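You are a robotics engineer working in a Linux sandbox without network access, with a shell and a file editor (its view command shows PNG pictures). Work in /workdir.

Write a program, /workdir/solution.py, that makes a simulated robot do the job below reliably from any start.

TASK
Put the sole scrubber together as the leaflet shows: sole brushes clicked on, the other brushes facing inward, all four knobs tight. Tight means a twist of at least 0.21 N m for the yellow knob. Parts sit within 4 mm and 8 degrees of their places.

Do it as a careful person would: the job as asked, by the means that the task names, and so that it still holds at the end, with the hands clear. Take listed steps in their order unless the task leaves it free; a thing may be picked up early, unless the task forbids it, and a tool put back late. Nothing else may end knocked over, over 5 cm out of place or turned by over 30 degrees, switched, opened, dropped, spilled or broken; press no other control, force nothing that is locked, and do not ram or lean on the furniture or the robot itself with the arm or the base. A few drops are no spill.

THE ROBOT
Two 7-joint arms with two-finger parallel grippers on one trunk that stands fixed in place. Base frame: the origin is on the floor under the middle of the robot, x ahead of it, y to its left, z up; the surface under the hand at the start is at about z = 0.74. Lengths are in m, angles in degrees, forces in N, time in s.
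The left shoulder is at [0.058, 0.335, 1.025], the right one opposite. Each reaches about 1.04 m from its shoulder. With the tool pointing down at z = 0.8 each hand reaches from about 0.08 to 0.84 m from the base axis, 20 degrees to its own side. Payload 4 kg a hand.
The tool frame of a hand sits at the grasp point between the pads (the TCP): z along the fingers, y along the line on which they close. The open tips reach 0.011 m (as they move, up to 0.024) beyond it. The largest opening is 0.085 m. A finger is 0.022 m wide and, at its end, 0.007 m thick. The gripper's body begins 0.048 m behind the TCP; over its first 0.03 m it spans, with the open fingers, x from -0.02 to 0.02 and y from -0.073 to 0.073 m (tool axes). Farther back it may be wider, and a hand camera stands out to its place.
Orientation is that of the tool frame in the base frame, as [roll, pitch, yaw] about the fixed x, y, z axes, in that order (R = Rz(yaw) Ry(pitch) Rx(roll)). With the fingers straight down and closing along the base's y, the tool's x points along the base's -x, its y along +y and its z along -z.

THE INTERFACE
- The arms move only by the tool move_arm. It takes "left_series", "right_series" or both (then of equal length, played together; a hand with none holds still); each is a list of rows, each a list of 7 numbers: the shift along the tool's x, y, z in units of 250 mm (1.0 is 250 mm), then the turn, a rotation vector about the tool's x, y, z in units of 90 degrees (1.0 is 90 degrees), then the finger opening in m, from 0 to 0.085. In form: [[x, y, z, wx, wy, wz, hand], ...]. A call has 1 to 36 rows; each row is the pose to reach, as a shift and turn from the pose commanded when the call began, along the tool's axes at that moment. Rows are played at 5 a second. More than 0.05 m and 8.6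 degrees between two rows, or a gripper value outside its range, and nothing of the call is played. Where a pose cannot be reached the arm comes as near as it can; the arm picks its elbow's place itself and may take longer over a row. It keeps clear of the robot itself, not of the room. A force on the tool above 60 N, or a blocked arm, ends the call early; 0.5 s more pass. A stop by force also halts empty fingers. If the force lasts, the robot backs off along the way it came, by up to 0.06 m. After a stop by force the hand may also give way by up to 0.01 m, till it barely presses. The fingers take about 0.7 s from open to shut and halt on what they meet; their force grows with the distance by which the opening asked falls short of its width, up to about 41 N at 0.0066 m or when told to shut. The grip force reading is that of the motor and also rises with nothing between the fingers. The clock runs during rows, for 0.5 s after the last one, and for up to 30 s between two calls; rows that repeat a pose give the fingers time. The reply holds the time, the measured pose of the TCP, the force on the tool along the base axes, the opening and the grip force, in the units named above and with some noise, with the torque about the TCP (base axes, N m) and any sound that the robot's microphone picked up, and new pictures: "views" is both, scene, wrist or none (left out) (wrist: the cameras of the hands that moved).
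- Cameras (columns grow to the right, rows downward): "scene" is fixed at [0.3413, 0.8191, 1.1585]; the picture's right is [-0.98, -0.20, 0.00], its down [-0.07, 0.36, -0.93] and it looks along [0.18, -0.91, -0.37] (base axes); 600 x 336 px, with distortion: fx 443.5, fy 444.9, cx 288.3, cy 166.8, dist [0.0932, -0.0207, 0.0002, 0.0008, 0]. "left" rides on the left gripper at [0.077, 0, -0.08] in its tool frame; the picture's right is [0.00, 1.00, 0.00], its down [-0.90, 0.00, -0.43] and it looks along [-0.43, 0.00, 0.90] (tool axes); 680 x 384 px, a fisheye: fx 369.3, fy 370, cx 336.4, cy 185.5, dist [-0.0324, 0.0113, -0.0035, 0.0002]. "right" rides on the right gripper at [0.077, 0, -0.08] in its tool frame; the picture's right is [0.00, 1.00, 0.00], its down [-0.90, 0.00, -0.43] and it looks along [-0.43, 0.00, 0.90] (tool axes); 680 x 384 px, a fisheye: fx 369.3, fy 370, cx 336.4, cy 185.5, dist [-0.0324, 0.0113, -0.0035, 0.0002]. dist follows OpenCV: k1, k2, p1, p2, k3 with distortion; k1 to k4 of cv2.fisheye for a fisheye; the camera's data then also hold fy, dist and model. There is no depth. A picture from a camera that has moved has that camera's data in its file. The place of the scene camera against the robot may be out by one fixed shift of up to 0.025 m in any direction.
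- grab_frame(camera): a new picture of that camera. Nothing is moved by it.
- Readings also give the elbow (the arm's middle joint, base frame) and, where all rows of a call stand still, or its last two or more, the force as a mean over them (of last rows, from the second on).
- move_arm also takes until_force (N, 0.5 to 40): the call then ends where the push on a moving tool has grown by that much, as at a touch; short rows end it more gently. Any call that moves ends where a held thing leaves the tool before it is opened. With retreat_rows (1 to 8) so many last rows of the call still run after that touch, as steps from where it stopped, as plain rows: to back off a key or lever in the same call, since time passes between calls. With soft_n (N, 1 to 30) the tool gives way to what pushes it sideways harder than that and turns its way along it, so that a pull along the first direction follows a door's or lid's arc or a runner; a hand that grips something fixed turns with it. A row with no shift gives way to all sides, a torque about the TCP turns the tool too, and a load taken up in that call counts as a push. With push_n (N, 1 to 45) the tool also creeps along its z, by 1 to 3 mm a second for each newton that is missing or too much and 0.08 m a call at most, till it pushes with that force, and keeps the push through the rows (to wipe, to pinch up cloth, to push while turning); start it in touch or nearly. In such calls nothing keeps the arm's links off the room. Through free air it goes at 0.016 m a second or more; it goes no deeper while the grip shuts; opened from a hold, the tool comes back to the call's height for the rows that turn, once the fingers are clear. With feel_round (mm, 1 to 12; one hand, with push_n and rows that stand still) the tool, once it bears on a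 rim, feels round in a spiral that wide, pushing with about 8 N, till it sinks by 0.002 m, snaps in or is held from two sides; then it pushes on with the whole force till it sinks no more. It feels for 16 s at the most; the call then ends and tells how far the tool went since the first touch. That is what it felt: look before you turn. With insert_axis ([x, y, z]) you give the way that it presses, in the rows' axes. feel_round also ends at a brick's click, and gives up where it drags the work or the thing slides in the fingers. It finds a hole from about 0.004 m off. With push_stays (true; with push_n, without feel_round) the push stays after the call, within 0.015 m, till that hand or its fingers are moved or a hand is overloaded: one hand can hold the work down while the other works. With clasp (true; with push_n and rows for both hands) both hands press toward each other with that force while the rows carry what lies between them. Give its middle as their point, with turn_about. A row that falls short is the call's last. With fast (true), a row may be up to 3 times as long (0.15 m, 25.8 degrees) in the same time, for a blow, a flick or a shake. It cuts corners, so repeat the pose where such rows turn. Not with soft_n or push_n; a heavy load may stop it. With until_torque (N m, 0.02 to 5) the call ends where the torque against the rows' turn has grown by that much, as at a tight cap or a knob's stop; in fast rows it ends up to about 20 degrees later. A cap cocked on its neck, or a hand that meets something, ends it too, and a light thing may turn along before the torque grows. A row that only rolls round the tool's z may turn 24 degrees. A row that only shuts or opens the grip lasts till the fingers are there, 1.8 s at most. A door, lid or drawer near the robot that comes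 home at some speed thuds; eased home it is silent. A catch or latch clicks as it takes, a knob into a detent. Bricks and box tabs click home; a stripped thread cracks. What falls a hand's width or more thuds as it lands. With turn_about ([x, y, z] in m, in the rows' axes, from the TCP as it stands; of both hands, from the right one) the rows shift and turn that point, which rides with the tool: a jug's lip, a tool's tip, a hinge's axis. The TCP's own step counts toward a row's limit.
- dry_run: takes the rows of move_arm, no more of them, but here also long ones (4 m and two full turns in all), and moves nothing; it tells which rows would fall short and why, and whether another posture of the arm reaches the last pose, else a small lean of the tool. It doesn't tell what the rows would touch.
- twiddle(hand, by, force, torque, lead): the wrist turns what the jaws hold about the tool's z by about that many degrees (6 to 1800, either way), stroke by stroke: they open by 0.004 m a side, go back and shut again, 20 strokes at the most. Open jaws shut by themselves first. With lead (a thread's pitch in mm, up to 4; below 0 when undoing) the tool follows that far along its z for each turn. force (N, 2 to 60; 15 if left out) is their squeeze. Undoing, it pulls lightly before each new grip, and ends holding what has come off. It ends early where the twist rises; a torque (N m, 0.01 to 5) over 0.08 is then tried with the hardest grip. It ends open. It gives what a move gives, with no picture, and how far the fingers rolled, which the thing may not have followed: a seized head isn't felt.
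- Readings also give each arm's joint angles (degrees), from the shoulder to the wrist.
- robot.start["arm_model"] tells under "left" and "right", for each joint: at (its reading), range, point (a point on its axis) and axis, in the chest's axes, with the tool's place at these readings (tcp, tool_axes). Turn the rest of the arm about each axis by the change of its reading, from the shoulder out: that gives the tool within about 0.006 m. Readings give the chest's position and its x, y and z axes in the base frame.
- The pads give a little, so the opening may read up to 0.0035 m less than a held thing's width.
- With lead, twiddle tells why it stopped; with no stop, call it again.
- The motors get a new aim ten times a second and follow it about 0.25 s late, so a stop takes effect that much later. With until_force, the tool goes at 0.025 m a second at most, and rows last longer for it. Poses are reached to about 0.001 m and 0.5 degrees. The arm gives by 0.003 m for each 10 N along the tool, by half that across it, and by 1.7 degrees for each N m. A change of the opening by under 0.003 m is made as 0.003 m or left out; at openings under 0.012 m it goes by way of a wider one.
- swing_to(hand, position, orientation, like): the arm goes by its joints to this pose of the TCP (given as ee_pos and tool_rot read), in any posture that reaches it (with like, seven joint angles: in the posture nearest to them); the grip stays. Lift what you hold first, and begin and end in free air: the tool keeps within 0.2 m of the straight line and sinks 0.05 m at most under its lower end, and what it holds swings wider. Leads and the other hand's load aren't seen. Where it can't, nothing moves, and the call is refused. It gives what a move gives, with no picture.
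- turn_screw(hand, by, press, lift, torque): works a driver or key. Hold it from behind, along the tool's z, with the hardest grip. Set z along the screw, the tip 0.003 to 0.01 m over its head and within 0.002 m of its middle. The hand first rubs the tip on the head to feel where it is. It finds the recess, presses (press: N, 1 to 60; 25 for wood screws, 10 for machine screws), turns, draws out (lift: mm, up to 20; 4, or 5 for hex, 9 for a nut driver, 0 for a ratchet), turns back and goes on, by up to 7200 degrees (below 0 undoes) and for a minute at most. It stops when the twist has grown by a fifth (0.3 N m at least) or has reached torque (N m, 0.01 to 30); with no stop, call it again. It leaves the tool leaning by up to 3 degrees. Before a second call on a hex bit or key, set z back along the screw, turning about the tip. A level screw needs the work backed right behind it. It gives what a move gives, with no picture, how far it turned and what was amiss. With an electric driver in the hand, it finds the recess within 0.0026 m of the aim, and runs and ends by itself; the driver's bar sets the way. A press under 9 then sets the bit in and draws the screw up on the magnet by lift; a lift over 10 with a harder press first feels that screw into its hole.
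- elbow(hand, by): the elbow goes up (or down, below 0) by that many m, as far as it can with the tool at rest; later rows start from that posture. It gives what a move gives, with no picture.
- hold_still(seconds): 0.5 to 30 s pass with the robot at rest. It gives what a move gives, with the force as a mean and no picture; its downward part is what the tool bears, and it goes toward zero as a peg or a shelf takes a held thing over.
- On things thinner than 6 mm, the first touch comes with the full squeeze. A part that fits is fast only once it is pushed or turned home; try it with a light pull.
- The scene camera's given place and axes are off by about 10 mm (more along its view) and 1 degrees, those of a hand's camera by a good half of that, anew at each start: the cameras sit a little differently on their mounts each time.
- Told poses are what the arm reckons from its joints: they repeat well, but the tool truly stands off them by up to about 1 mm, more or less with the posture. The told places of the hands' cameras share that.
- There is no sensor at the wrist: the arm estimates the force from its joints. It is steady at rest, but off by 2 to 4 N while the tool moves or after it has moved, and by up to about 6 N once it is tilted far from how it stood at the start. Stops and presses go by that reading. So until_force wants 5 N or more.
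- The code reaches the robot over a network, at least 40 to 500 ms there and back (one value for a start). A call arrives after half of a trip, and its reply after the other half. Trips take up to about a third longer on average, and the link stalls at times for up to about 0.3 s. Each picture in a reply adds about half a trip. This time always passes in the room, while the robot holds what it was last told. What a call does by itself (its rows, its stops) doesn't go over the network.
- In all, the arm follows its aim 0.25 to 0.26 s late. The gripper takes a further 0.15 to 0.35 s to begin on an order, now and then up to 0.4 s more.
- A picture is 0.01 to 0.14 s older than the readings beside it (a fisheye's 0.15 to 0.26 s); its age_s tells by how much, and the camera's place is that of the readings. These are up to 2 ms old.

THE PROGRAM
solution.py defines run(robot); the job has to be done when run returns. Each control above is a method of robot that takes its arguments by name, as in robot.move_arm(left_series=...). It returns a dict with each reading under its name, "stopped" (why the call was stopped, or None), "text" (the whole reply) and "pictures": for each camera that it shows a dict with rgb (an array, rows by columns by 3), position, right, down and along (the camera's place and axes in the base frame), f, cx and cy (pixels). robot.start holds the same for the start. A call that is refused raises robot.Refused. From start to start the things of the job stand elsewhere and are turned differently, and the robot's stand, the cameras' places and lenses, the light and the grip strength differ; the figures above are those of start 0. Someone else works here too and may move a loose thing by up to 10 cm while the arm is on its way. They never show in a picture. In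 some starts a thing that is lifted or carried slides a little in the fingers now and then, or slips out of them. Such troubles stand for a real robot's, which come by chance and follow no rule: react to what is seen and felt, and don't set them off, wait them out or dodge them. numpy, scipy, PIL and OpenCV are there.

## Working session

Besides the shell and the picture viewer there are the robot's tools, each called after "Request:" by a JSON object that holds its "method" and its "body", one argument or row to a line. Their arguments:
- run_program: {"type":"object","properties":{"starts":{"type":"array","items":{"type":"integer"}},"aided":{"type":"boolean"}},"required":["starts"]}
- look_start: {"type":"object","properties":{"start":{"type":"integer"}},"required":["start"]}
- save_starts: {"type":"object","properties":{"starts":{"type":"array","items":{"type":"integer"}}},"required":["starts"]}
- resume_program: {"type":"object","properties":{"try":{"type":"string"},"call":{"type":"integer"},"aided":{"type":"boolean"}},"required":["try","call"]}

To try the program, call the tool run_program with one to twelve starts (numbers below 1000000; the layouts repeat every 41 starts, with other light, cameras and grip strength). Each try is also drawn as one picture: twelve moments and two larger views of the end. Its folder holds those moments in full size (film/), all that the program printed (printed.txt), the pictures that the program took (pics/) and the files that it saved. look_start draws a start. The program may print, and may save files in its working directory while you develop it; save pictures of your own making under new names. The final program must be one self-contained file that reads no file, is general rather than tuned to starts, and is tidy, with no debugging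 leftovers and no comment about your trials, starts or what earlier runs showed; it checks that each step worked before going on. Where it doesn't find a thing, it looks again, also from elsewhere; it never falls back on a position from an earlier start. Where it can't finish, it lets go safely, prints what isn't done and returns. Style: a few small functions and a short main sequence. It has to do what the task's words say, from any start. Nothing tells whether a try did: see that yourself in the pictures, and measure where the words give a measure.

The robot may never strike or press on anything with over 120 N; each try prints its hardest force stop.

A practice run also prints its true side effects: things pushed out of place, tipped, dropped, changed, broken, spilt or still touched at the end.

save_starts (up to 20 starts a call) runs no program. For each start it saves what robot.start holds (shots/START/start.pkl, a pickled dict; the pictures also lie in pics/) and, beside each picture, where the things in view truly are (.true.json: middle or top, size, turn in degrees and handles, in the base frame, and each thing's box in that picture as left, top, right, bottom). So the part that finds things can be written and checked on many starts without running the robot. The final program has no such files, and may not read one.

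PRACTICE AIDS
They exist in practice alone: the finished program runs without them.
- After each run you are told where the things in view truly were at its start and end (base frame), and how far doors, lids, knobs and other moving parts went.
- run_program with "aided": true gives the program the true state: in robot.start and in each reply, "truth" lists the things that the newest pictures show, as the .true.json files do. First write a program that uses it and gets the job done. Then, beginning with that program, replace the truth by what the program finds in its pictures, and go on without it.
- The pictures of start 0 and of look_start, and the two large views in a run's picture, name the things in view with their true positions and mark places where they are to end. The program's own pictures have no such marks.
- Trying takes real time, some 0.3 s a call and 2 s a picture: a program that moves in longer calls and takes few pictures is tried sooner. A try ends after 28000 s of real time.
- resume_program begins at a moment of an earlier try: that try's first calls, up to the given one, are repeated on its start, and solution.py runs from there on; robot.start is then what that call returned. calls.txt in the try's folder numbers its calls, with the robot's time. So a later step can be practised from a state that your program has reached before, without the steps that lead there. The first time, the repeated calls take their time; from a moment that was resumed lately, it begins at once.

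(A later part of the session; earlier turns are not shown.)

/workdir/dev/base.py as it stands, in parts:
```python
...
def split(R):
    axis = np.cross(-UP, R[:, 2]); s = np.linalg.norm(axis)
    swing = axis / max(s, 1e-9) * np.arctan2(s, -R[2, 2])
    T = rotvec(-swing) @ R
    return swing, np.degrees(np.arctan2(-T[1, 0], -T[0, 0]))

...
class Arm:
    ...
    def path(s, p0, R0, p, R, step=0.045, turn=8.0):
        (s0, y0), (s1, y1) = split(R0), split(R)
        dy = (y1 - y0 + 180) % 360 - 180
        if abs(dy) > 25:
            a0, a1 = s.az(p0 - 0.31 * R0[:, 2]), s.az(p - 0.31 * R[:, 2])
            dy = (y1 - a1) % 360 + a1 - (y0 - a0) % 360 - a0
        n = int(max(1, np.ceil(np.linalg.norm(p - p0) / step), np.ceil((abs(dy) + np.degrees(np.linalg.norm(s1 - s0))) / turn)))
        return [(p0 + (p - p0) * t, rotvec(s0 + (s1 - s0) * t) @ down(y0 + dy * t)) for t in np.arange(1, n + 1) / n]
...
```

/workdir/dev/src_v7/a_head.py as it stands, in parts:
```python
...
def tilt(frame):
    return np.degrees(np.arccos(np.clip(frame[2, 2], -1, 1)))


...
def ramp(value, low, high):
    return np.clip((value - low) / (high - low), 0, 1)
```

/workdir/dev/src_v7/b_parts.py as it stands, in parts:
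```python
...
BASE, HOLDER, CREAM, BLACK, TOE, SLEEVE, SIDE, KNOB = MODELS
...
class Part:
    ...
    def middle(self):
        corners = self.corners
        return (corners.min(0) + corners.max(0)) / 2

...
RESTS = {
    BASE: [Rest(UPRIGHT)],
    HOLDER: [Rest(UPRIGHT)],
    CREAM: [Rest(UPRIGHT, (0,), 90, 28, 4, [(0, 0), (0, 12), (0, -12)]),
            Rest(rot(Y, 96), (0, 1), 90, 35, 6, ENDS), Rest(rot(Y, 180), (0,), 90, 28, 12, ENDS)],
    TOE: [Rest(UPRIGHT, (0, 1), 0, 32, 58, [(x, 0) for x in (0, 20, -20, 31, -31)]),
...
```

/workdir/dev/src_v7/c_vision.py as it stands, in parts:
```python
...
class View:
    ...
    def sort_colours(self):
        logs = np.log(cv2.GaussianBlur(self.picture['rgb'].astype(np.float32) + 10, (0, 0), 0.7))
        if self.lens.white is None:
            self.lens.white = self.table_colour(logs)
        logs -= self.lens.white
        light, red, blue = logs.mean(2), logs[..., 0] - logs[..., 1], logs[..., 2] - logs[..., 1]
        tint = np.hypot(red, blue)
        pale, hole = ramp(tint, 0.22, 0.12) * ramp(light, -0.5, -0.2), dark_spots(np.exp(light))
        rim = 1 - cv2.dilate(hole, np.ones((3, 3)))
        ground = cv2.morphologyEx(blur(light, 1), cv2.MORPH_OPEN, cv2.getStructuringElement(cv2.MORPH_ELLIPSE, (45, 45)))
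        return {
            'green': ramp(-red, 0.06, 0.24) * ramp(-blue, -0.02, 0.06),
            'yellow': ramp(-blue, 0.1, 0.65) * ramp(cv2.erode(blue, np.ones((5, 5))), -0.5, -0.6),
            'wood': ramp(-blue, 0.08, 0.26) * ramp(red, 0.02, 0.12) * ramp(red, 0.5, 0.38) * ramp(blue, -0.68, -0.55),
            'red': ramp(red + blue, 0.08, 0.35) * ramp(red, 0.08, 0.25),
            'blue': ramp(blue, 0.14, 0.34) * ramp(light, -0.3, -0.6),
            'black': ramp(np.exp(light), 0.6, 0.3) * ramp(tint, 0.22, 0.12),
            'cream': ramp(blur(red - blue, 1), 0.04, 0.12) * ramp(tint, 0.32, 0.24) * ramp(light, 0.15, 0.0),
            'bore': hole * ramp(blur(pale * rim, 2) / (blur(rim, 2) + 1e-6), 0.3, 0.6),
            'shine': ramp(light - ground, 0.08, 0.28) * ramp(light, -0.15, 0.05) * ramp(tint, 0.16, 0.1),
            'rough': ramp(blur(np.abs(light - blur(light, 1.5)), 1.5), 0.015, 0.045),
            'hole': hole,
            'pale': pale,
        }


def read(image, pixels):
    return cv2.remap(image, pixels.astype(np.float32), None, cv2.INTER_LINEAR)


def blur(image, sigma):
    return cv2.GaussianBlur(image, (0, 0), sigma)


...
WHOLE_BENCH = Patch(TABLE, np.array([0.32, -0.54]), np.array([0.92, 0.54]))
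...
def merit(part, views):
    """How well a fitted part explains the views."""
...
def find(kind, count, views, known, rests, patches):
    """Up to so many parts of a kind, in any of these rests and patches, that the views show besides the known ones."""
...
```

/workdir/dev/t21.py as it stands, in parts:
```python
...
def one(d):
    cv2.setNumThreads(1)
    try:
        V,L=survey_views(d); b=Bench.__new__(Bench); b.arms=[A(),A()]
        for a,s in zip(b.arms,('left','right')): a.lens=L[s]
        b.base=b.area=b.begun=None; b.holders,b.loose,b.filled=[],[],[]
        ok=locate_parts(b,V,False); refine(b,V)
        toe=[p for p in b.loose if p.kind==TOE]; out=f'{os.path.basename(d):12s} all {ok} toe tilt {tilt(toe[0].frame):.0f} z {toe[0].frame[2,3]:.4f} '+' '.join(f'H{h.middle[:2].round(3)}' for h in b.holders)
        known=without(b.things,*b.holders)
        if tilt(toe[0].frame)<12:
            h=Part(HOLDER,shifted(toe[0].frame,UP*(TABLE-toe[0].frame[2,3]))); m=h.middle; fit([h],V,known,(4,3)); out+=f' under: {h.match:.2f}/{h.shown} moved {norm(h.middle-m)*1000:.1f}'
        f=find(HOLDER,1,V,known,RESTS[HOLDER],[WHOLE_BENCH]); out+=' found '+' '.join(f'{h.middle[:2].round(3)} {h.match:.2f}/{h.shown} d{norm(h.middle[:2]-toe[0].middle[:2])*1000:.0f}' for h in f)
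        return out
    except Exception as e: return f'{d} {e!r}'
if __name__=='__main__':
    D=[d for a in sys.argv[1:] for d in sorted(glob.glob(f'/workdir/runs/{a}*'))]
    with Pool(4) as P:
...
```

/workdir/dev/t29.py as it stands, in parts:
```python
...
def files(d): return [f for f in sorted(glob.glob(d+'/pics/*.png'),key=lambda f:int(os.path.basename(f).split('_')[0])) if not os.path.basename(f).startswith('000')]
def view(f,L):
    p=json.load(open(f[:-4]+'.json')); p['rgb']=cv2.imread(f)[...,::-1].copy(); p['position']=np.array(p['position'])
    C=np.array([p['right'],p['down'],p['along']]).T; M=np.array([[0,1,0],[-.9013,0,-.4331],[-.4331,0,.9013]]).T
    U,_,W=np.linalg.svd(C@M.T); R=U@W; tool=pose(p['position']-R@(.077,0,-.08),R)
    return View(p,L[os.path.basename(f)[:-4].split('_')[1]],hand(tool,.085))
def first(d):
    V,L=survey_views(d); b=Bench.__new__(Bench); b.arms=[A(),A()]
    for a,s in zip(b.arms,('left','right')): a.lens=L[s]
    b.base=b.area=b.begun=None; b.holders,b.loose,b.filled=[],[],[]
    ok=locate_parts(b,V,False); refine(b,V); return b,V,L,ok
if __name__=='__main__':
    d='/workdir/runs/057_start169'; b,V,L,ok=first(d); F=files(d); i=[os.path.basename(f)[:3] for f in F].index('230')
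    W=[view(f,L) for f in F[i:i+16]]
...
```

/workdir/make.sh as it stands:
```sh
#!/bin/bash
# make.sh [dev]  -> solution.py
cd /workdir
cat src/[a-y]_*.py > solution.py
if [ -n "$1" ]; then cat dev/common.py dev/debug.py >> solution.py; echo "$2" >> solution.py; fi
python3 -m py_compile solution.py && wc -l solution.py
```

View /tmp/a.png

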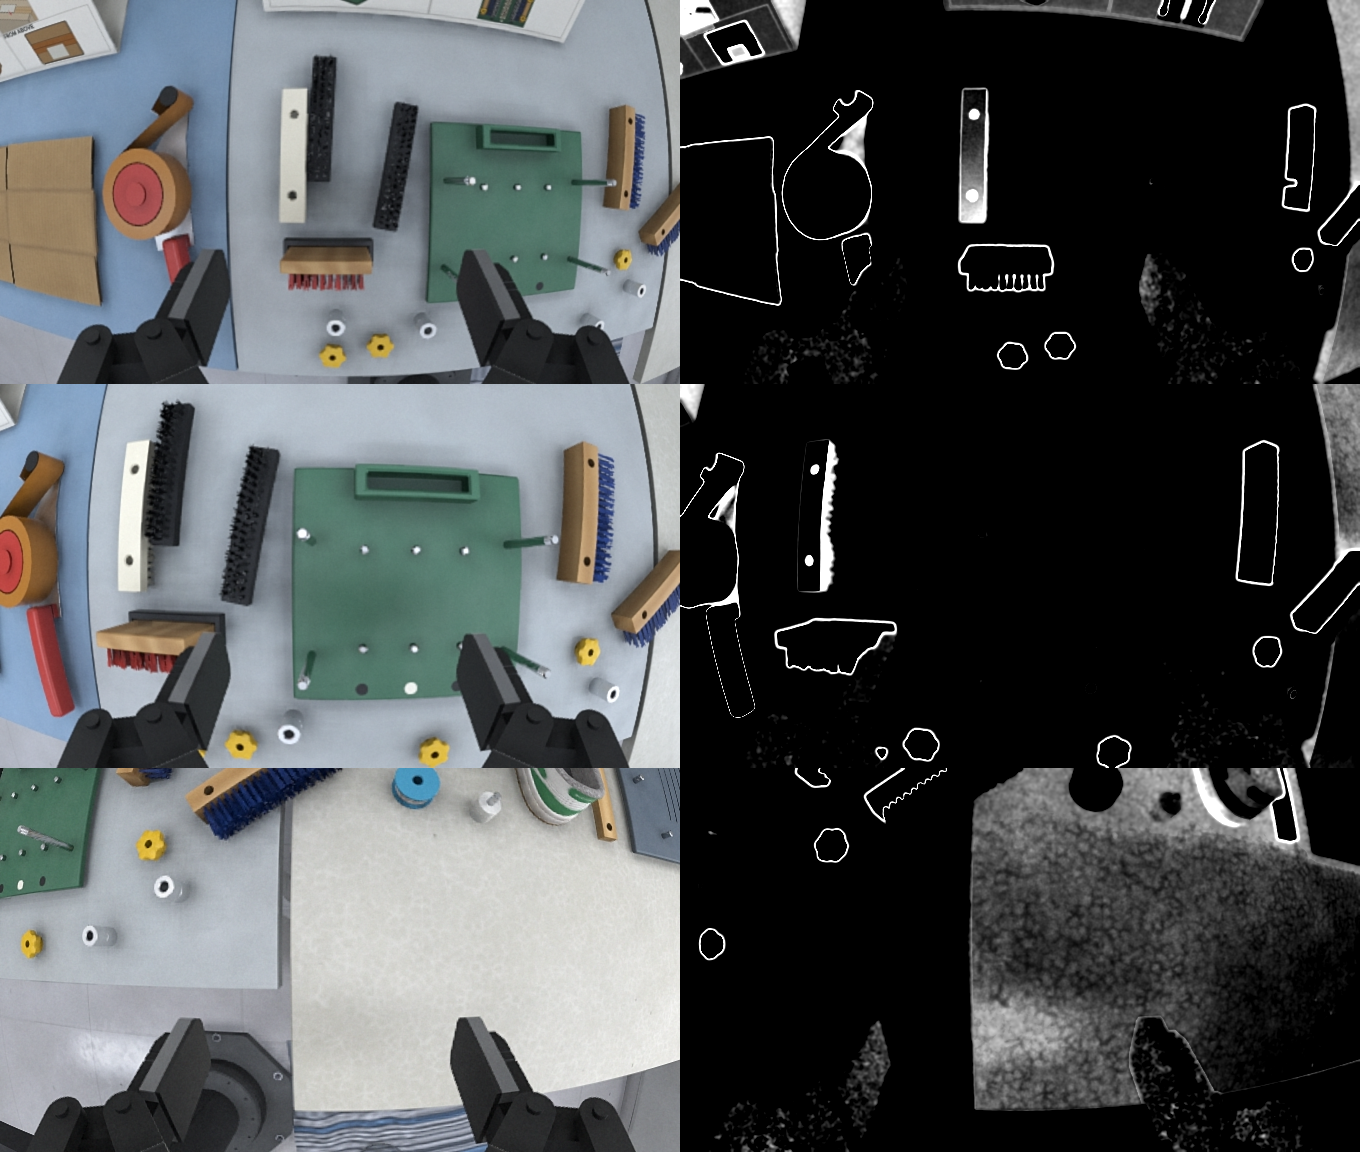

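```bash
cd /workdir && cat > dev/t30.py <<'E'
exec(open('/workdir/dev/t29.py').read().split("if __name__")[0])
def variants(v):
    logs=np.log(cv2.GaussianBlur(v.picture['rgb'].astype(np.float32)+10,(0,0),.7))-v.lens.white
    light, red, blue = logs.mean(2), logs[..., 0] - logs[..., 1], logs[..., 2] - logs[..., 1]; tint=np.hypot(red,blue); w=blur(red-blue,1); t=ramp(tint,.32,.24)
    return dict(A=ramp(w,.04,.12)*t*ramp(light,.15,0),B=ramp(w,.04,.12)*t,C=ramp(w-.03*ramp(light,0,.15),.04,.12)*t)
def tryall(b,W,thorough):
    out=''; M=[variants(v) for v in W]; known=[p for p in b.things if p.kind!=CREAM]; ref=None
    for k in 'ABC':
        for v,m in zip(W,M): v.colours['cream']=m[k].astype(np.float32)
        f=find(CREAM,1,W,known,RESTS[CREAM] if thorough else RESTS[CREAM][:1],[WHOLE_BENCH])
        if f:
            p=f[0]; ref=p.middle if ref is None else ref
            out+=f' | {k} '+(f'{p.middle.round(3)} t{tilt(p.frame):.0f} ' if thorough else '')+f'd{norm(p.middle-ref)*1000:.1f} m{p.match:.2f} merit {merit(p,W):.2f}'
        else: out+=f' | {k} NONE'
    return out
def job(a):
    cv2.setNumThreads(1); d,start=a
    try:
        b,V,L,ok=first(d)
        if not start: return os.path.basename(d)+tryall(b,V,False)
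        F=files(d); i=[os.path.basename(f)[:3] for f in F].index(start)
        return os.path.basename(d)+' '+start+tryall(b,[view(f,L) for f in F[i:i+16]],True)
    except Exception as e: return f'{d} {e!r}'
if __name__=='__main__':
    J=[('/workdir/runs/057_start169',s) for s in('066','123','177','230','309')]+[(d,None) for a in sys.argv[1:] for d in sorted(glob.glob(f'/workdir/runs/{a}*'))]
    with Pool(2) as P:
        for o in P.imap(job,J): print(o,flush=True)
E
time timeout 420 python3 dev/t30.py 057 052 051 047 048; grep -l "ODD cream" runs/*/log.txt | tr '\n' ' '
```

```text
057_start169 066 | A [0.762 0.305 0.756] t0 d0.0 m0.63 merit 0.77 | B [0.765 0.313 0.752] t84 d9.4 m0.72 merit 0.73 | C [0.765 0.313 0.752] t84 d9.5 m0.72 merit 0.73
057_start169 123 | A [0.757 0.306 0.756] t0 d0.0 m0.86 merit 0.99 | B [0.757 0.306 0.756] t0 d0.0 m0.86 merit 0.99 | C [0.757 0.306 0.756] t0 d0.0 m0.86 merit 0.99
057_start169 177 | A [0.725 0.361 0.756] t0 d0.0 m0.86 merit 0.99 | B [0.725 0.361 0.756] t0 d0.0 m0.86 merit 0.99 | C [0.725 0.361 0.756] t0 d0.0 m0.86 merit 0.99
057_start169 230 | A NONE | B [0.726 0.303 0.756] t180 d0.0 m0.90 merit 1.02 | C [0.726 0.302 0.756] t180 d0.2 m0.92 merit 1.04
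057_start169 309 | A NONE | B [0.726 0.303 0.756] t180 d0.0 m0.91 merit 1.03 | C [0.726 0.302 0.756] t180 d0.1 m0.92 merit 1.04
057_start165 | A d0.0 m0.94 merit 1.06 | B d0.0 m0.94 merit 1.06 | C d0.0 m0.94 merit 1.06
057_start167 | A d0.0 m0.97 merit 1.10 | B d0.0 m0.97 merit 1.10 | C d0.0 m0.97 merit 1.10
057_start169 | A d0.0 m0.95 merit 1.05 | B d0.0 m0.95 merit 1.05 | C d0.0 m0.95 merit 1.05
057_start175 | A d0.0 m0.96 merit 1.07 | B d0.1 m0.96 merit 1.07 | C d0.1 m0.96 merit 1.07
057_start178 | A d0.0 m0.96 merit 1.04 | B d0.0 m0.96 merit 1.04 | C d0.0 m0.96 merit 1.04
057_start183 | A d0.0 m0.79 merit 0.92 | B d0.0 m0.79 merit 0.92 | C d0.0 m0.79 merit 0.92
052_start123 | A d0.0 m0.93 merit 1.05 | B d0.0 m0.93 merit 1.05 | C d0.0 m0.93 merit 1.05
052_start130 | A d0.0 m0.91 merit 1.04 | B d0.0 m0.91 merit 1.04 | C d0.0 m0.91 merit 1.04
052_start137 | A d0.0 m0.94 merit 1.02 | B d0.0 m0.94 merit 1.02 | C d0.0 m0.94 merit 1.02
052_start144 | A d0.0 m0.86 merit 0.99 | B d0.1 m0.86 merit 1.00 | C d0.1 m0.87 merit 1.00
052_start151 | A d0.0 m1.00 merit 1.10 | B d0.0 m1.00 merit 1.10 | C d0.0 m1.00 merit 1.10
052_start158 | A d0.0 m0.94 merit 1.04 | B d0.0 m0.94 merit 1.04 | C d0.0 m0.94 merit 1.04
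051_start105 | A d0.0 m0.74 merit 0.87 | B d0.0 m0.74 merit 0.87 | C d0.0 m0.74 merit 0.87
051_start113 | A d0.0 m0.92 merit 1.03 | B d0.0 m0.92 merit 1.03 | C d0.0 m0.92 merit 1.03
051_start118 | A d0.0 m0.88 merit 1.01 | B d0.0 m0.88 merit 1.01 | C d0.0 m0.88 merit 1.01
051_start120 | A d0.0 m0.99 merit 1.10 | B d0.0 m0.99 merit 1.10 | C d0.0 m0.99 merit 1.10
051_start133 | A d0.0 m0.94 merit 1.06 | B d0.0 m0.94 merit 1.06 | C d0.0 m0.94 merit 1.06
051_start88 | A d0.0 m0.84 merit 0.96 | B d0.0 m0.84 merit 0.96 | C d0.0 m0.84 merit 0.96
047_start30 | A d0.0 m0.72 merit 0.86 | B d0.0 m0.73 merit 0.86 | C d0.0 m0.73 merit 0.86
047_start31 | A d0.0 m0.98 merit 1.09 | B d0.0 m0.98 merit 1.09 | C d0.0 m0.98 merit 1.09
047_start32 | A d0.0 m0.95 merit 1.07 | B d0.0 m0.95 merit 1.07 | C d0.0 m0.95 merit 1.07
047_start33 | A d0.0 m0.87 merit 0.98 | B d0.0 m0.87 merit 0.97 | C d0.0 m0.87 merit 0.98
047_start34 | A d0.0 m0.80 merit 0.93 | B d0.1 m0.78 merit 0.91 | C d0.0 m0.80 merit 0.93
048_start35 | A d0.0 m0.98 merit 1.08 | B d0.0 m0.98 merit 1.08 | C d0.0 m0.98 merit 1.08
048_start36 | A d0.0 m0.77 merit 0.91 | B d0.0 m0.77 merit 0.91 | C d0.0 m0.77 merit 0.91
048_start37 | A d0.0 m0.91 merit 1.03 | B d0.0 m0.91 merit 1.02 | C d0.0 m0.91 merit 1.02
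048_start38 | A d0.0 m0.94 merit 1.05 | B d0.0 m0.94 merit 1.05 | C d0.0 m0.94 merit 1.05
048_start39 | A d0.0 m0.98 merit 1.07 | B d0.0 m0.98 merit 1.07 | C d0.0 m0.98 merit 1.07
048_start40 | A d0.0 m0.75 merit 0.88 | B d0.0 m0.75 merit 0.88 | C d0.0 m0.75 merit 0.88
runs/027_start16/log.txt runs/027_start2/log.txt 
real	4m15.235s
user	8m11.926s
sys	0m3.282s
```

```bash
cd /workdir && python3 - <<'E'
import cv2,numpy as np
d='/workdir/runs/057_start169/pics/'
ims=[cv2.resize(cv2.imread(d+n+'.png')[0:250,180:520],None,fx=2,fy=2) for n in('068_left','094_left','126_left','179_left')]
cv2.imwrite('/tmp/a.png',np.vstack([np.hstack(ims[:2]),np.hstack(ims[2:])]))
E
sed -n '50,128p' runs/057_start169/calls.txt | awk '{printf "%s:%s ", $1, substr($4,1,1)}'; grep -B14 "ODD cream" runs/027_start16/log.txt runs/027_start2/log.txt | grep -i "cream\|STOCK" | cut -c1-160
```

```text
50:s 51:g 52:s 53:g 54:s 55:g 56:s 57:s 58:g 59:s 60:g 61:s 62:g 63:s 64:g 65:s 66:s 67:g 68:s 69:g 70:s 71:g 72:s 73:g 74:s 75:s 76:g 77:s 78:g 79:s 80:g 81:s 82:g 83:m 84:s 85:s 86:m 87:m 88:m 89:m 90:m 91:m 92:m 93:m 94:m 95:s 96:g 97:s 98:g 99:s 100:g 101:s 102:g 103:s 104:s 105:g 106:s 107:g 108:s 109:g 110:s 111:g 112:s 113:s 114:g 115:s 116:g 117:s 118:g 119:s 120:g 121:s 122:s 123:g 124:s 125:g 126:s 127:g 128:s runs/027_start16/log.txt: ODD cream sole brush [0.785, 0.275, 0.754] yaw -79.0 tilt 96 size [0.028, 0.15, 0.036] 
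runs/027_start2/log.txt: ODD cream sole brush [0.64, 0.302, 0.754] yaw 94.0 tilt 96 size [0.028, 0.15, 0.036] 
```

View /tmp/a.png

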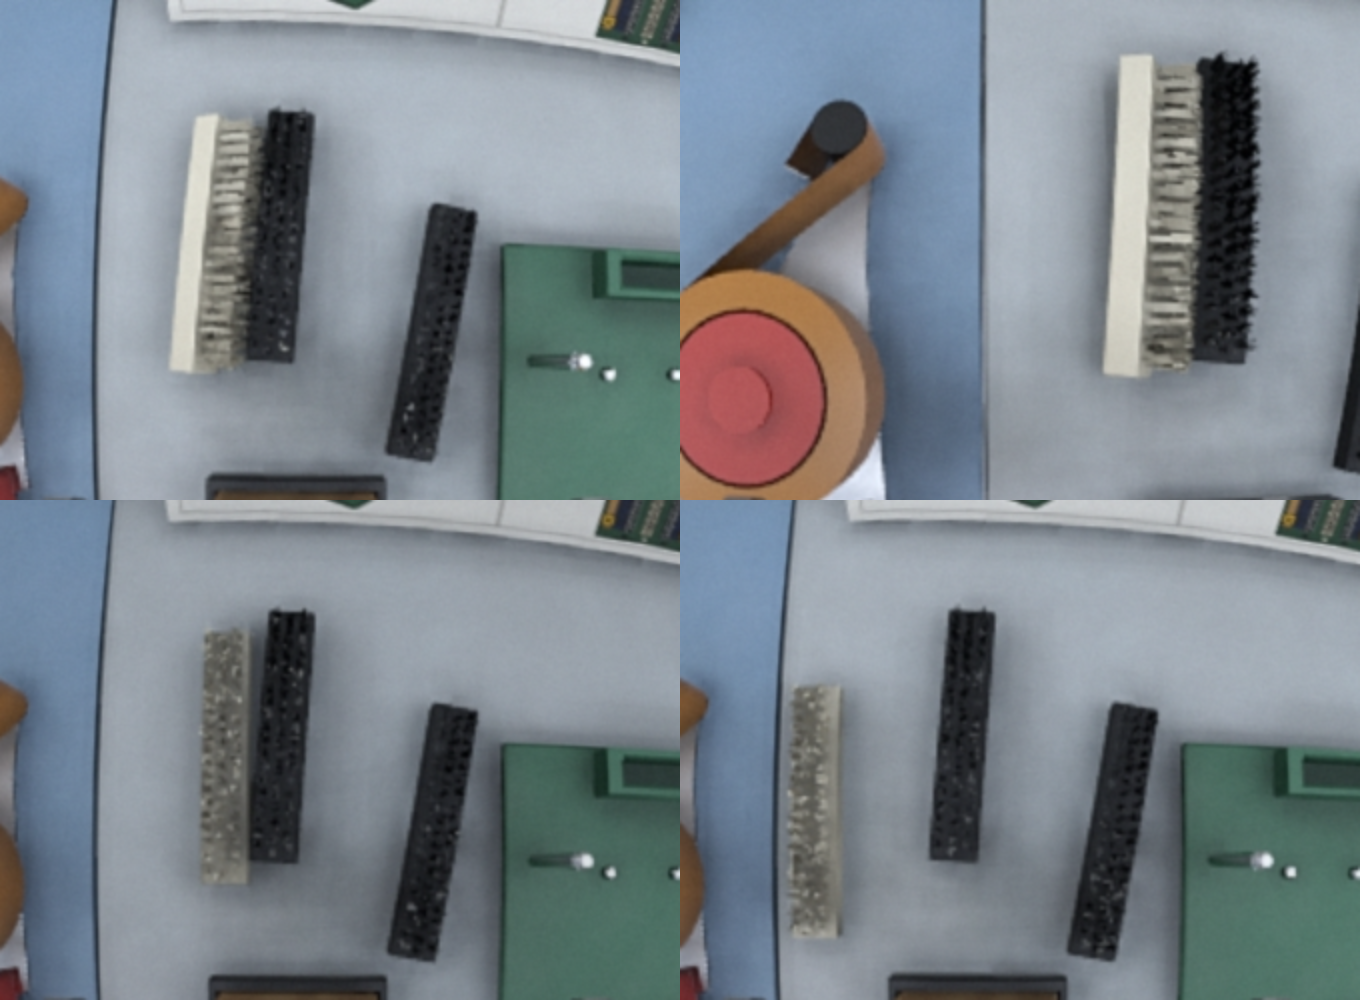

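```bash
cd /workdir && python3 - <<'E'
def sub(f,a,b):
    s=open(f).read(); assert s.count(a)==1,(f,a,s.count(a)); open(f,'w').write(s.replace(a,b))
sub('src/c_vision.py',"ramp(blur(red - blue, 1), 0.04, 0.12) * ramp(tint, 0.32, 0.24) * ramp(light, 0.15, 0.0),","ramp(blur(red - blue, 1) - 0.03 * ramp(light, 0, 0.15), 0.04, 0.12) * ramp(tint, 0.32, 0.24),")
E
sed -n '24,80p' runs/057_start165/calls.txt | awk '{printf "%s:%s:%s ", $1, $2, substr($4,1,1)}'; echo; cat > solution.py <<'E'
def run(robot):
    print(robot.start['text'][:600])
E
```

```text
24:93.4:g 25:97.4:m 26:103.4:s 27:107.0:s 28:107.1:g 29:108.8:m 30:110.0:m 31:110.1:g 32:111.3:m 33:114.3:m 34:115.7:m 35:119.1:m 36:120.9:m 37:122.7:m 38:125.0:m 39:126.0:m 40:126.1:g 41:127.9:m 42:131.7:s 43:131.8:g 44:133.4:m 45:134.8:m 46:134.9:g 47:136.1:m 48:138.9:m 49:140.1:m 50:142.2:m 51:145.6:m 52:145.7:g 53:146.8:m 54:148.4:m 55:148.6:g 56:149.8:m 57:151.7:m 58:153.1:m 59:154.5:m 60:156.3:m 61:157.3:m 62:159.4:m 63:162.4:s 64:162.5:g 65:164.1:m 66:165.5:m 67:165.6:g 68:166.8:m 69:169.7:m 70:170.9:m 71:172.9:m 72:176.1:m 73:176.2:g 74:177.4:m 75:179.0:m 76:179.1:g 77:180.3:m 78:182.2:m 79:183.6:m 80:185.2:m 
```

Request:
{"method": "resume_program", "body": {
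  "try": "057_start165",
  "call": 50
}}

```text
start 165: the program ran to its end; ended at 142 s after 0 calls; force stops 0; side effects: sc sole1 is still touched; picture: runs/058_start165/film.png
truly, at the start (base frame, m): scrubber base middle [0.622, 0.027, 0.792], turned -170.0 degrees; red toe brush middle [0.458, 0.226, 0.757], turned -172.0 degrees; blue side brush middle [0.637, -0.157, 0.76], turned -91.0 degrees; blue side brush middle [0.631, -0.259, 0.76], turned 76.0 degrees; spacer sleeve middle [0.427, -0.007, 0.759], turned -18.0 degrees; spacer sleeve middle [0.401, -0.107, 0.759], turned 128.0 degrees; spacer sleeve middle [0.531, -0.135, 0.759], turned -1.0 degrees; spacer sleeve middle [0.374, 0.2, 0.759], turned 34.0 degrees; black sole brush middle [0.66, 0.199, 0.758], turned -88.0 degrees; cream sole brush middle [0.619, 0.314, 0.758], turned 98.0 degrees; black sole brush middle [0.642, 0.252, 0.758], turned -83.0 degrees; yellow knob middle [0.43, 0.339, 0.75], turned 26.0 degrees; yellow knob middle [0.37, 0.343, 0.75], turned 171.0 degrees; yellow knob middle [0.51, -0.217, 0.75], turned 22.0 degrees; yellow knob middle [0.407, 0.105, 0.75], turned 27.0 degrees; lace spool middle [0.535, -0.44, 0.752], turned 90.0 degrees
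truly, at the end (base frame, m): scrubber base middle [0.581, 0.022, 0.792], turned -158.0 degrees; red toe brush middle [0.458, 0.226, 0.757], turned -172.0 degrees; blue side brush middle [0.637, -0.157, 0.76], turned -91.0 degrees; blue side brush middle [0.631, -0.259, 0.76], turned 76.0 degrees; spacer sleeve middle [0.427, -0.007, 0.759], turned -18.0 degrees; spacer sleeve middle [0.401, -0.107, 0.759], turned 128.0 degrees; spacer sleeve middle [0.531, -0.135, 0.759], turned -1.0 degrees; spacer sleeve middle [0.374, 0.2, 0.759], turned 34.0 degrees; black sole brush middle [0.66, 0.199, 0.758], turned -88.0 degrees; cream sole brush middle [0.62, 0.314, 0.888], turned 98.0 degrees; black sole brush middle [0.642, 0.252, 0.758], turned -83.0 degrees; yellow knob middle [0.43, 0.339, 0.75], turned 26.0 degrees; yellow knob middle [0.37, 0.343, 0.75], turned 171.0 degrees; yellow knob middle [0.51, -0.217, 0.75], turned 22.0 degrees; yellow knob middle [0.407, 0.105, 0.75], turned 27.0 degrees; red tape gun middle [0.547, 0.474, 0.769], turned 10.0 degrees
time_s: 142.2
left_ee_pos: [0.6198, 0.3141, 0.8983]
left_tool_rot: [180.0, -0.2, 7.6]
left_contact_force: [-0.8, 0.6, -2.2]
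left_ft_torque: [-0.15, 0.04, -0.17]
left_grip_width: 0.028
left_finger_force: 24.6
left_joint angles: [1.7, 40.8, 0.5, 74.7, -0.3, 64.3, -8.8]
left_elbow: [0.3349, 0.327, 1.343]
right_ee_pos: [0.3599, -0.5002, 1.0998]
right_tool_rot: [179.9, 0.1, -30.0]
right_contact_force: [1.0, -1.1, 0.5]
right_ft_torque: [0.06, 0.08, -0.05]
right_grip_width: 0.0852
right_finger_force: 0.0
right_joint angles: [-21.8, 4.3, 8.7, 92.1, -0.6, 83.8, 0.5]
right_elbow: [0.0882, -0.3471, 1.444
```

```bash
cd /workdir && ./make.sh && rm -rf dev/src_v8 && cp -r src dev/src_v8 && awk 'length>130' solution.py | wc -l && tail -8 solution.py
```

```text
1567 solution.py
0
            print(trouble)


def run(robot):
    bench = Bench(robot)
    persist(robot, bench, assemble, ATTEMPTS)
    persist(robot, bench, clear_off, 3)
    print('Not done: ' + ', '.join(seat.kind for seat in bench.unfilled) if bench.unfilled else 'The scrubber is together.')
```

Request:
{"method": "run_program", "body": {
  "starts": [188,191,193,197,201]
}}

```text
start 188: the program ran to its end; ended at 1589 s after 430 calls; force stops 0; side effects: none; picture: runs/059_start188/film.png
truly, at the start (base frame, m): scrubber base middle [0.578, -0.008, 0.792], turned -85.0 degrees; red toe brush middle [0.392, 0.039, 0.756], turned 174.0 degrees; blue side brush middle [0.668, -0.178, 0.76], turned -90.0 degrees; blue side brush middle [0.766, -0.277, 0.76], turned -77.0 degrees; spacer sleeve middle [0.498, 0.143, 0.759], turned -62.0 degrees; spacer sleeve middle [0.383, 0.254, 0.759], turned -153.0 degrees; spacer sleeve middle [0.383, -0.212, 0.759], turned 61.0 degrees; spacer sleeve middle [0.629, -0.343, 0.759], turned -105.0 degrees; black sole brush middle [0.647, 0.146, 0.758], turned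 -91.0 degrees; cream sole brush middle [0.622, 0.289, 0.758], turned 104.0 degrees; black sole brush middle [0.641, 0.206, 0.758], turned -82.0 degrees; yellow knob middle [0.43, 0.236, 0.75], turned -86.0 degrees; yellow knob middle [0.398, 0.131, 0.75], turned -88.0 degrees; yellow knob middle [0.471, -0.265, 0.75], turned -81.0 degrees; yellow knob middle [0.419, -0.087, 0.75], turned 89.0 degrees; red tape gun middle [0.547, 0.424, 0.769], turned 10.0 degrees
truly, at the end (base frame, m): scrubber base middle [0.578, -0.008, 0.792], turned -85.0 degrees; red toe brush middle [0.661, 0.0, 0.8], turned -85.0 degrees; blue side brush middle [0.573, -0.09, 0.813], turned 95.0 degrees; blue side brush middle [0.559, 0.072, 0.813], turned -85.0 degrees; spacer sleeve middle [0.626, -0.099, 0.773], turned 153.0 degrees; spacer sleeve middle [0.506, 0.081, 0.773], turned 152.0 degrees; spacer sleeve middle [0.609, 0.09, 0.773], turned -24.0 degrees; spacer sleeve middle [0.522, -0.108, 0.773], turned -133.0 degrees; black sole brush middle [0.57, -0.056, 0.772], turned -85.0 degrees; cream sole brush middle [0.566, -0.009, 0.772], turned 95.0 degrees; black sole brush middle [0.562, 0.038, 0.772], turned -85.0 degrees; yellow knob middle [0.506, 0.08, 0.843], turned 162.0 degrees; yellow knob middle [0.625, -0.098, 0.843], turned 159.0 degrees; yellow knob middle [0.522, -0.107, 0.843], turned 156.0 degrees; yellow knob middle [0.609, 0.089, 0.843], turned 100.0 degrees; short white post middle [0.515, -0.56, 0.764], turned 90.0 degrees
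truly, parts that move: brown carton right bottom flap turns from 90 (shut) to 0 (open) degrees: -0 at the start, -0 to -0 on the way, -0 at the end
The scrubber is together.

start 191: the program ran to its end; ended at 1597 s after 442 calls; force stops 0; side effects: none; picture: runs/059_start191/film.png
truly, at the start (base frame, m): scrubber base middle [0.697, 0.017, 0.792], turned -95.0 degrees; red toe brush middle [0.534, 0.204, 0.756], turned 41.0 degrees; blue side brush middle [0.769, -0.169, 0.76], turned 71.0 degrees; blue side brush middle [0.703, -0.301, 0.76], turned -128.0 degrees; spacer sleeve middle [0.48, 0.034, 0.759], turned 132.0 degrees; spacer sleeve middle [0.548, -0.164, 0.759], turned 90.0 degrees; spacer sleeve middle [0.523, -0.014, 0.759], turned 93.0 degrees; spacer sleeve middle [0.647, -0.153, 0.759], turned 161.0 degrees; black sole brush middle [0.743, 0.182, 0.758], turned -91.0 degrees; cream sole brush middle [0.631, 0.351, 0.758], turned -94.0 degrees; black sole brush middle [0.8, 0.282, 0.758], turned -92.0 degrees; yellow knob middle [0.671, 0.233, 0.75], turned -85.0 degrees; yellow knob middle [0.491, 0.327, 0.75], turned -51.0 degrees; yellow knob middle [0.496, -0.193, 0.75], turned 9.0 degrees; yellow knob middle [0.593, -0.266, 0.75], turned 177.0 degrees
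truly, at the end (base frame, m): scrubber base middle [0.665, 0.019, 0.792], turned -95.0 degrees; red toe brush middle [0.745, 0.014, 0.8], turned -95.0 degrees; blue side brush middle [0.646, -0.06, 0.813], turned 85.0 degrees; blue side brush middle [0.66, 0.101, 0.813], turned -95.0 degrees; spacer sleeve middle [0.609, 0.117, 0.773], turned 37.0 degrees; spacer sleeve middle [0.594, -0.069, 0.773], turned 55.0 degrees; spacer sleeve middle [0.712, 0.11, 0.773], turned -2.0 degrees; spacer sleeve middle [0.697, -0.077, 0.773], turned 66.0 degrees; black sole brush middle [0.657, 0.067, 0.772], turned -95.0 degrees; cream sole brush middle [0.653, 0.02, 0.772], turned -95.0 degrees; black sole brush middle [0.649, -0.027, 0.772], turned -95.0 degrees; yellow knob middle [0.712, 0.11, 0.843], turned 148.0 degrees; yellow knob middle [0.608, 0.118, 0.843], turned -33.0 degrees; yellow knob middle [0.697, -0.078, 0.843], turned 29.0 degrees; yellow knob middle [0.593, -0.069, 0.843], turned -150.0 degrees; short white post middle [0.615, -0.51, 0.764], turned 90.0 degrees
truly, parts that move: brown carton right bottom flap turns from 90 (shut) to 0 (open) degrees: -0 at the start, -0 to -0 on the way, -0 at the end; brown carton back bottom flap turns from 90 (shut) to 0 (open) degrees: 0 at the start, 0 to 0 on the way, 0 at the end
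The scrubber is together.

start 193: the program ran to its end; ended at 1678 s after 479 calls; force stops 0; side effects: none; picture: runs/059_start193/film.png
truly, at the start (base frame, m): scrubber base middle [0.669, -0.034, 0.792], turned -88.0 degrees; red toe brush middle [0.42, 0.191, 0.756], turned -85.0 degrees; blue side brush middle [0.636, -0.203, 0.76], turned -93.0 degrees; blue side brush middle [0.519, -0.346, 0.76], turned -45.0 degrees; spacer sleeve middle [0.46, 0.295, 0.759], turned 5.0 degrees; spacer sleeve middle [0.466, -0.108, 0.759], turned -76.0 degrees; spacer sleeve middle [0.521, -0.225, 0.759], turned -175.0 degrees; spacer sleeve middle [0.636, -0.32, 0.759], turned -175.0 degrees; black sole brush middle [0.74, 0.128, 0.758], turned -99.0 degrees; cream sole brush middle [0.685, 0.282, 0.758], turned -80.0 degrees; black sole brush middle [0.709, 0.198, 0.758], turned -101.0 degrees; yellow knob middle [0.507, 0.242, 0.75], turned 140.0 degrees; yellow knob middle [0.51, 0.038, 0.75], turned 94.0 degrees; yellow knob middle [0.793, -0.21, 0.75], turned 90.0 degrees; yellow knob middle [0.473, -0.185, 0.75], turned 177.0 degrees; lace spool middle [0.585, -0.49, 0.752], turned 90.0 degrees
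truly, at the end (base frame, m): scrubber base middle [0.658, -0.036, 0.792], turned -88.0 degrees; red toe brush middle [0.739, -0.033, 0.8], turned -88.0 degrees; blue side brush middle [0.645, 0.044, 0.813], turned -88.0 degrees; blue side brush middle [0.65, -0.118, 0.813], turned 92.0 degrees; spacer sleeve middle [0.591, 0.056, 0.773], turned -87.0 degrees; spacer sleeve middle [0.696, 0.06, 0.773], turned -73.0 degrees; spacer sleeve middle [0.701, -0.129, 0.773], turned 91.0 degrees; spacer sleeve middle [0.598, -0.133, 0.773], turned 154.0 degrees; black sole brush middle [0.648, -0.084, 0.772], turned -88.0 degrees; cream sole brush middle [0.646, -0.037, 0.772], turned -88.0 degrees; black sole brush middle [0.645, 0.01, 0.772], turned -88.0 degrees; yellow knob middle [0.591, 0.055, 0.843], turned 37.0 degrees; yellow knob middle [0.702, -0.129, 0.843], turned 96.0 degrees; yellow knob middle [0.695, 0.059, 0.843], turned 96.0 degrees; yellow knob middle [0.598, -0.132, 0.843], turned -145.0 degrees; brown carton right bottom flap middle [0.508, 0.62, 0.744], turned to -0.0 degrees (shut 90.0, open 0.0)
truly, parts that move: brown carton right bottom flap turns from 90 (shut) to 0 (open) degrees: -0 at the start, -0 to -0 on the way, -0 at the end
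The scrubber is together.

start 197: the program ran to its end; ended at 2349 s after 686 calls; force stops 0; side effects: none; picture: runs/059_start197/film.png
truly, at the start (base frame, m): scrubber base middle [0.593, 0.082, 0.792], turned -86.0 degrees; red toe brush middle [0.375, 0.015, 0.756], turned -71.0 degrees; blue side brush middle [0.605, -0.093, 0.76], turned -87.0 degrees; blue side brush middle [0.668, -0.186, 0.76], turned 107.0 degrees; spacer sleeve middle [0.417, 0.288, 0.759], turned 124.0 degrees; spacer sleeve middle [0.366, 0.275, 0.759], turned -94.0 degrees; spacer sleeve middle [0.371, -0.123, 0.759], turned 48.0 degrees; spacer sleeve middle [0.379, -0.172, 0.759], turned 134.0 degrees; black sole brush middle [0.649, 0.242, 0.758], turned -94.0 degrees; cream sole brush middle [0.626, 0.381, 0.758], turned -76.0 degrees; black sole brush middle [0.66, 0.31, 0.758], turned -90.0 degrees; yellow knob middle [0.451, 0.363, 0.75], turned 36.0 degrees; yellow knob middle [0.397, 0.153, 0.75], turned 44.0 degrees; yellow knob middle [0.51, -0.192, 0.75], turned 144.0 degrees; yellow knob middle [0.425, -0.123, 0.75], turned -81.0 degrees; red tape gun middle [0.547, 0.524, 0.769], turned 10.0 degrees
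truly, at the end (base frame, m): scrubber base middle [0.593, 0.082, 0.792], turned -86.0 degrees; red toe brush middle [0.677, 0.088, 0.8], turned -86.0 degrees; blue side brush middle [0.575, 0.162, 0.813], turned -86.0 degrees; blue side brush middle [0.586, 0.0, 0.813], turned 94.0 degrees; spacer sleeve middle [0.536, -0.016, 0.773], turned 38.0 degrees; spacer sleeve middle [0.627, 0.179, 0.773], turned 179.0 degrees; spacer sleeve middle [0.639, -0.009, 0.773], turned -31.0 degrees; spacer sleeve middle [0.523, 0.172, 0.773], turned 55.0 degrees; black sole brush middle [0.578, 0.128, 0.772], turned 94.0 degrees; cream sole brush middle [0.581, 0.081, 0.772], turned -86.0 degrees; black sole brush middle [0.584, 0.034, 0.772], turned -87.0 degrees; yellow knob middle [0.523, 0.172, 0.843], turned 28.0 degrees; yellow knob middle [0.535, -0.016, 0.843], turned -82.0 degrees; yellow knob middle [0.639, -0.009, 0.843], turned 159.0 degrees; yellow knob middle [0.627, 0.178, 0.843], turned -23.0 degrees; short white post middle [0.515, -0.46, 0.764], turned 90.0 degrees
the black sole brush slipped out of the fingers
the fingers met something by the black sole brush
the black sole brush slipped out of the fingers
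the sleeve is not where it was
The scrubber is together.

start 201: the program ran to its end; ended at 1620 s after 450 calls; force stops 0; side effects: none; picture: runs/059_start201/film.png
truly, at the start (base frame, m): scrubber base middle [0.64, 0.014, 0.792], turned 179.0 degrees; red toe brush middle [0.504, 0.265, 0.786], turned -90.0 degrees; blue side brush middle [0.627, -0.149, 0.76], turned -93.0 degrees; blue side brush middle [0.709, -0.285, 0.76], turned 11.0 degrees; spacer sleeve middle [0.415, 0.015, 0.759], turned 52.0 degrees; spacer sleeve middle [0.452, 0.171, 0.759], turned -53.0 degrees; spacer sleeve middle [0.447, 0.279, 0.759], turned 116.0 degrees; spacer sleeve middle [0.473, -0.129, 0.759], turned 33.0 degrees; black sole brush middle [0.646, 0.193, 0.758], turned 92.0 degrees; cream sole brush middle [0.649, 0.332, 0.758], turned -81.0 degrees; black sole brush middle [0.673, 0.258, 0.758], turned -99.0 degrees; yellow knob middle [0.437, -0.051, 0.75], turned -132.0 degrees; yellow knob middle [0.391, 0.349, 0.75], turned 158.0 degrees; yellow knob middle [0.492, -0.208, 0.75], turned -79.0 degrees; yellow knob middle [0.532, 0.177, 0.75], turned -49.0 degrees; red tape gun middle [0.547, 0.474, 0.769], turned 10.0 degrees
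truly, at the end (base frame, m): scrubber base middle [0.596, 0.003, 0.792], turned 172.0 degrees; red toe brush middle [0.585, -0.08, 0.8], turned 173.0 degrees; blue side brush middle [0.678, 0.003, 0.813], turned 172.0 degrees; blue side brush middle [0.518, 0.025, 0.813], turned -8.0 degrees; spacer sleeve middle [0.497, -0.024, 0.773], turned 180.0 degrees; spacer sleeve middle [0.685, -0.049, 0.773], turned -152.0 degrees; spacer sleeve middle [0.511, 0.079, 0.773], turned 55.0 degrees; black sole brush middle [0.551, 0.021, 0.772], turned -7.0 degrees; cream sole brush middle [0.598, 0.014, 0.772], turned 172.0 degrees; black sole brush middle [0.644, 0.008, 0.772], turned 172.0 degrees; yellow knob middle [0.698, 0.053, 0.843], turned 176.0 degrees; yellow knob middle [0.512, 0.079, 0.843], turned -61.0 degrees; yellow knob middle [0.684, -0.05, 0.843], turned 57.0 degrees; yellow knob middle [0.498, -0.024, 0.843], turned -122.0 degrees; short white post middle [0.515, -0.51, 0.764], turned 90.0 degrees; red tape gun middle [0.547, 0.474, 0.769], turned 10.0 degrees
The scrubber is together.
```

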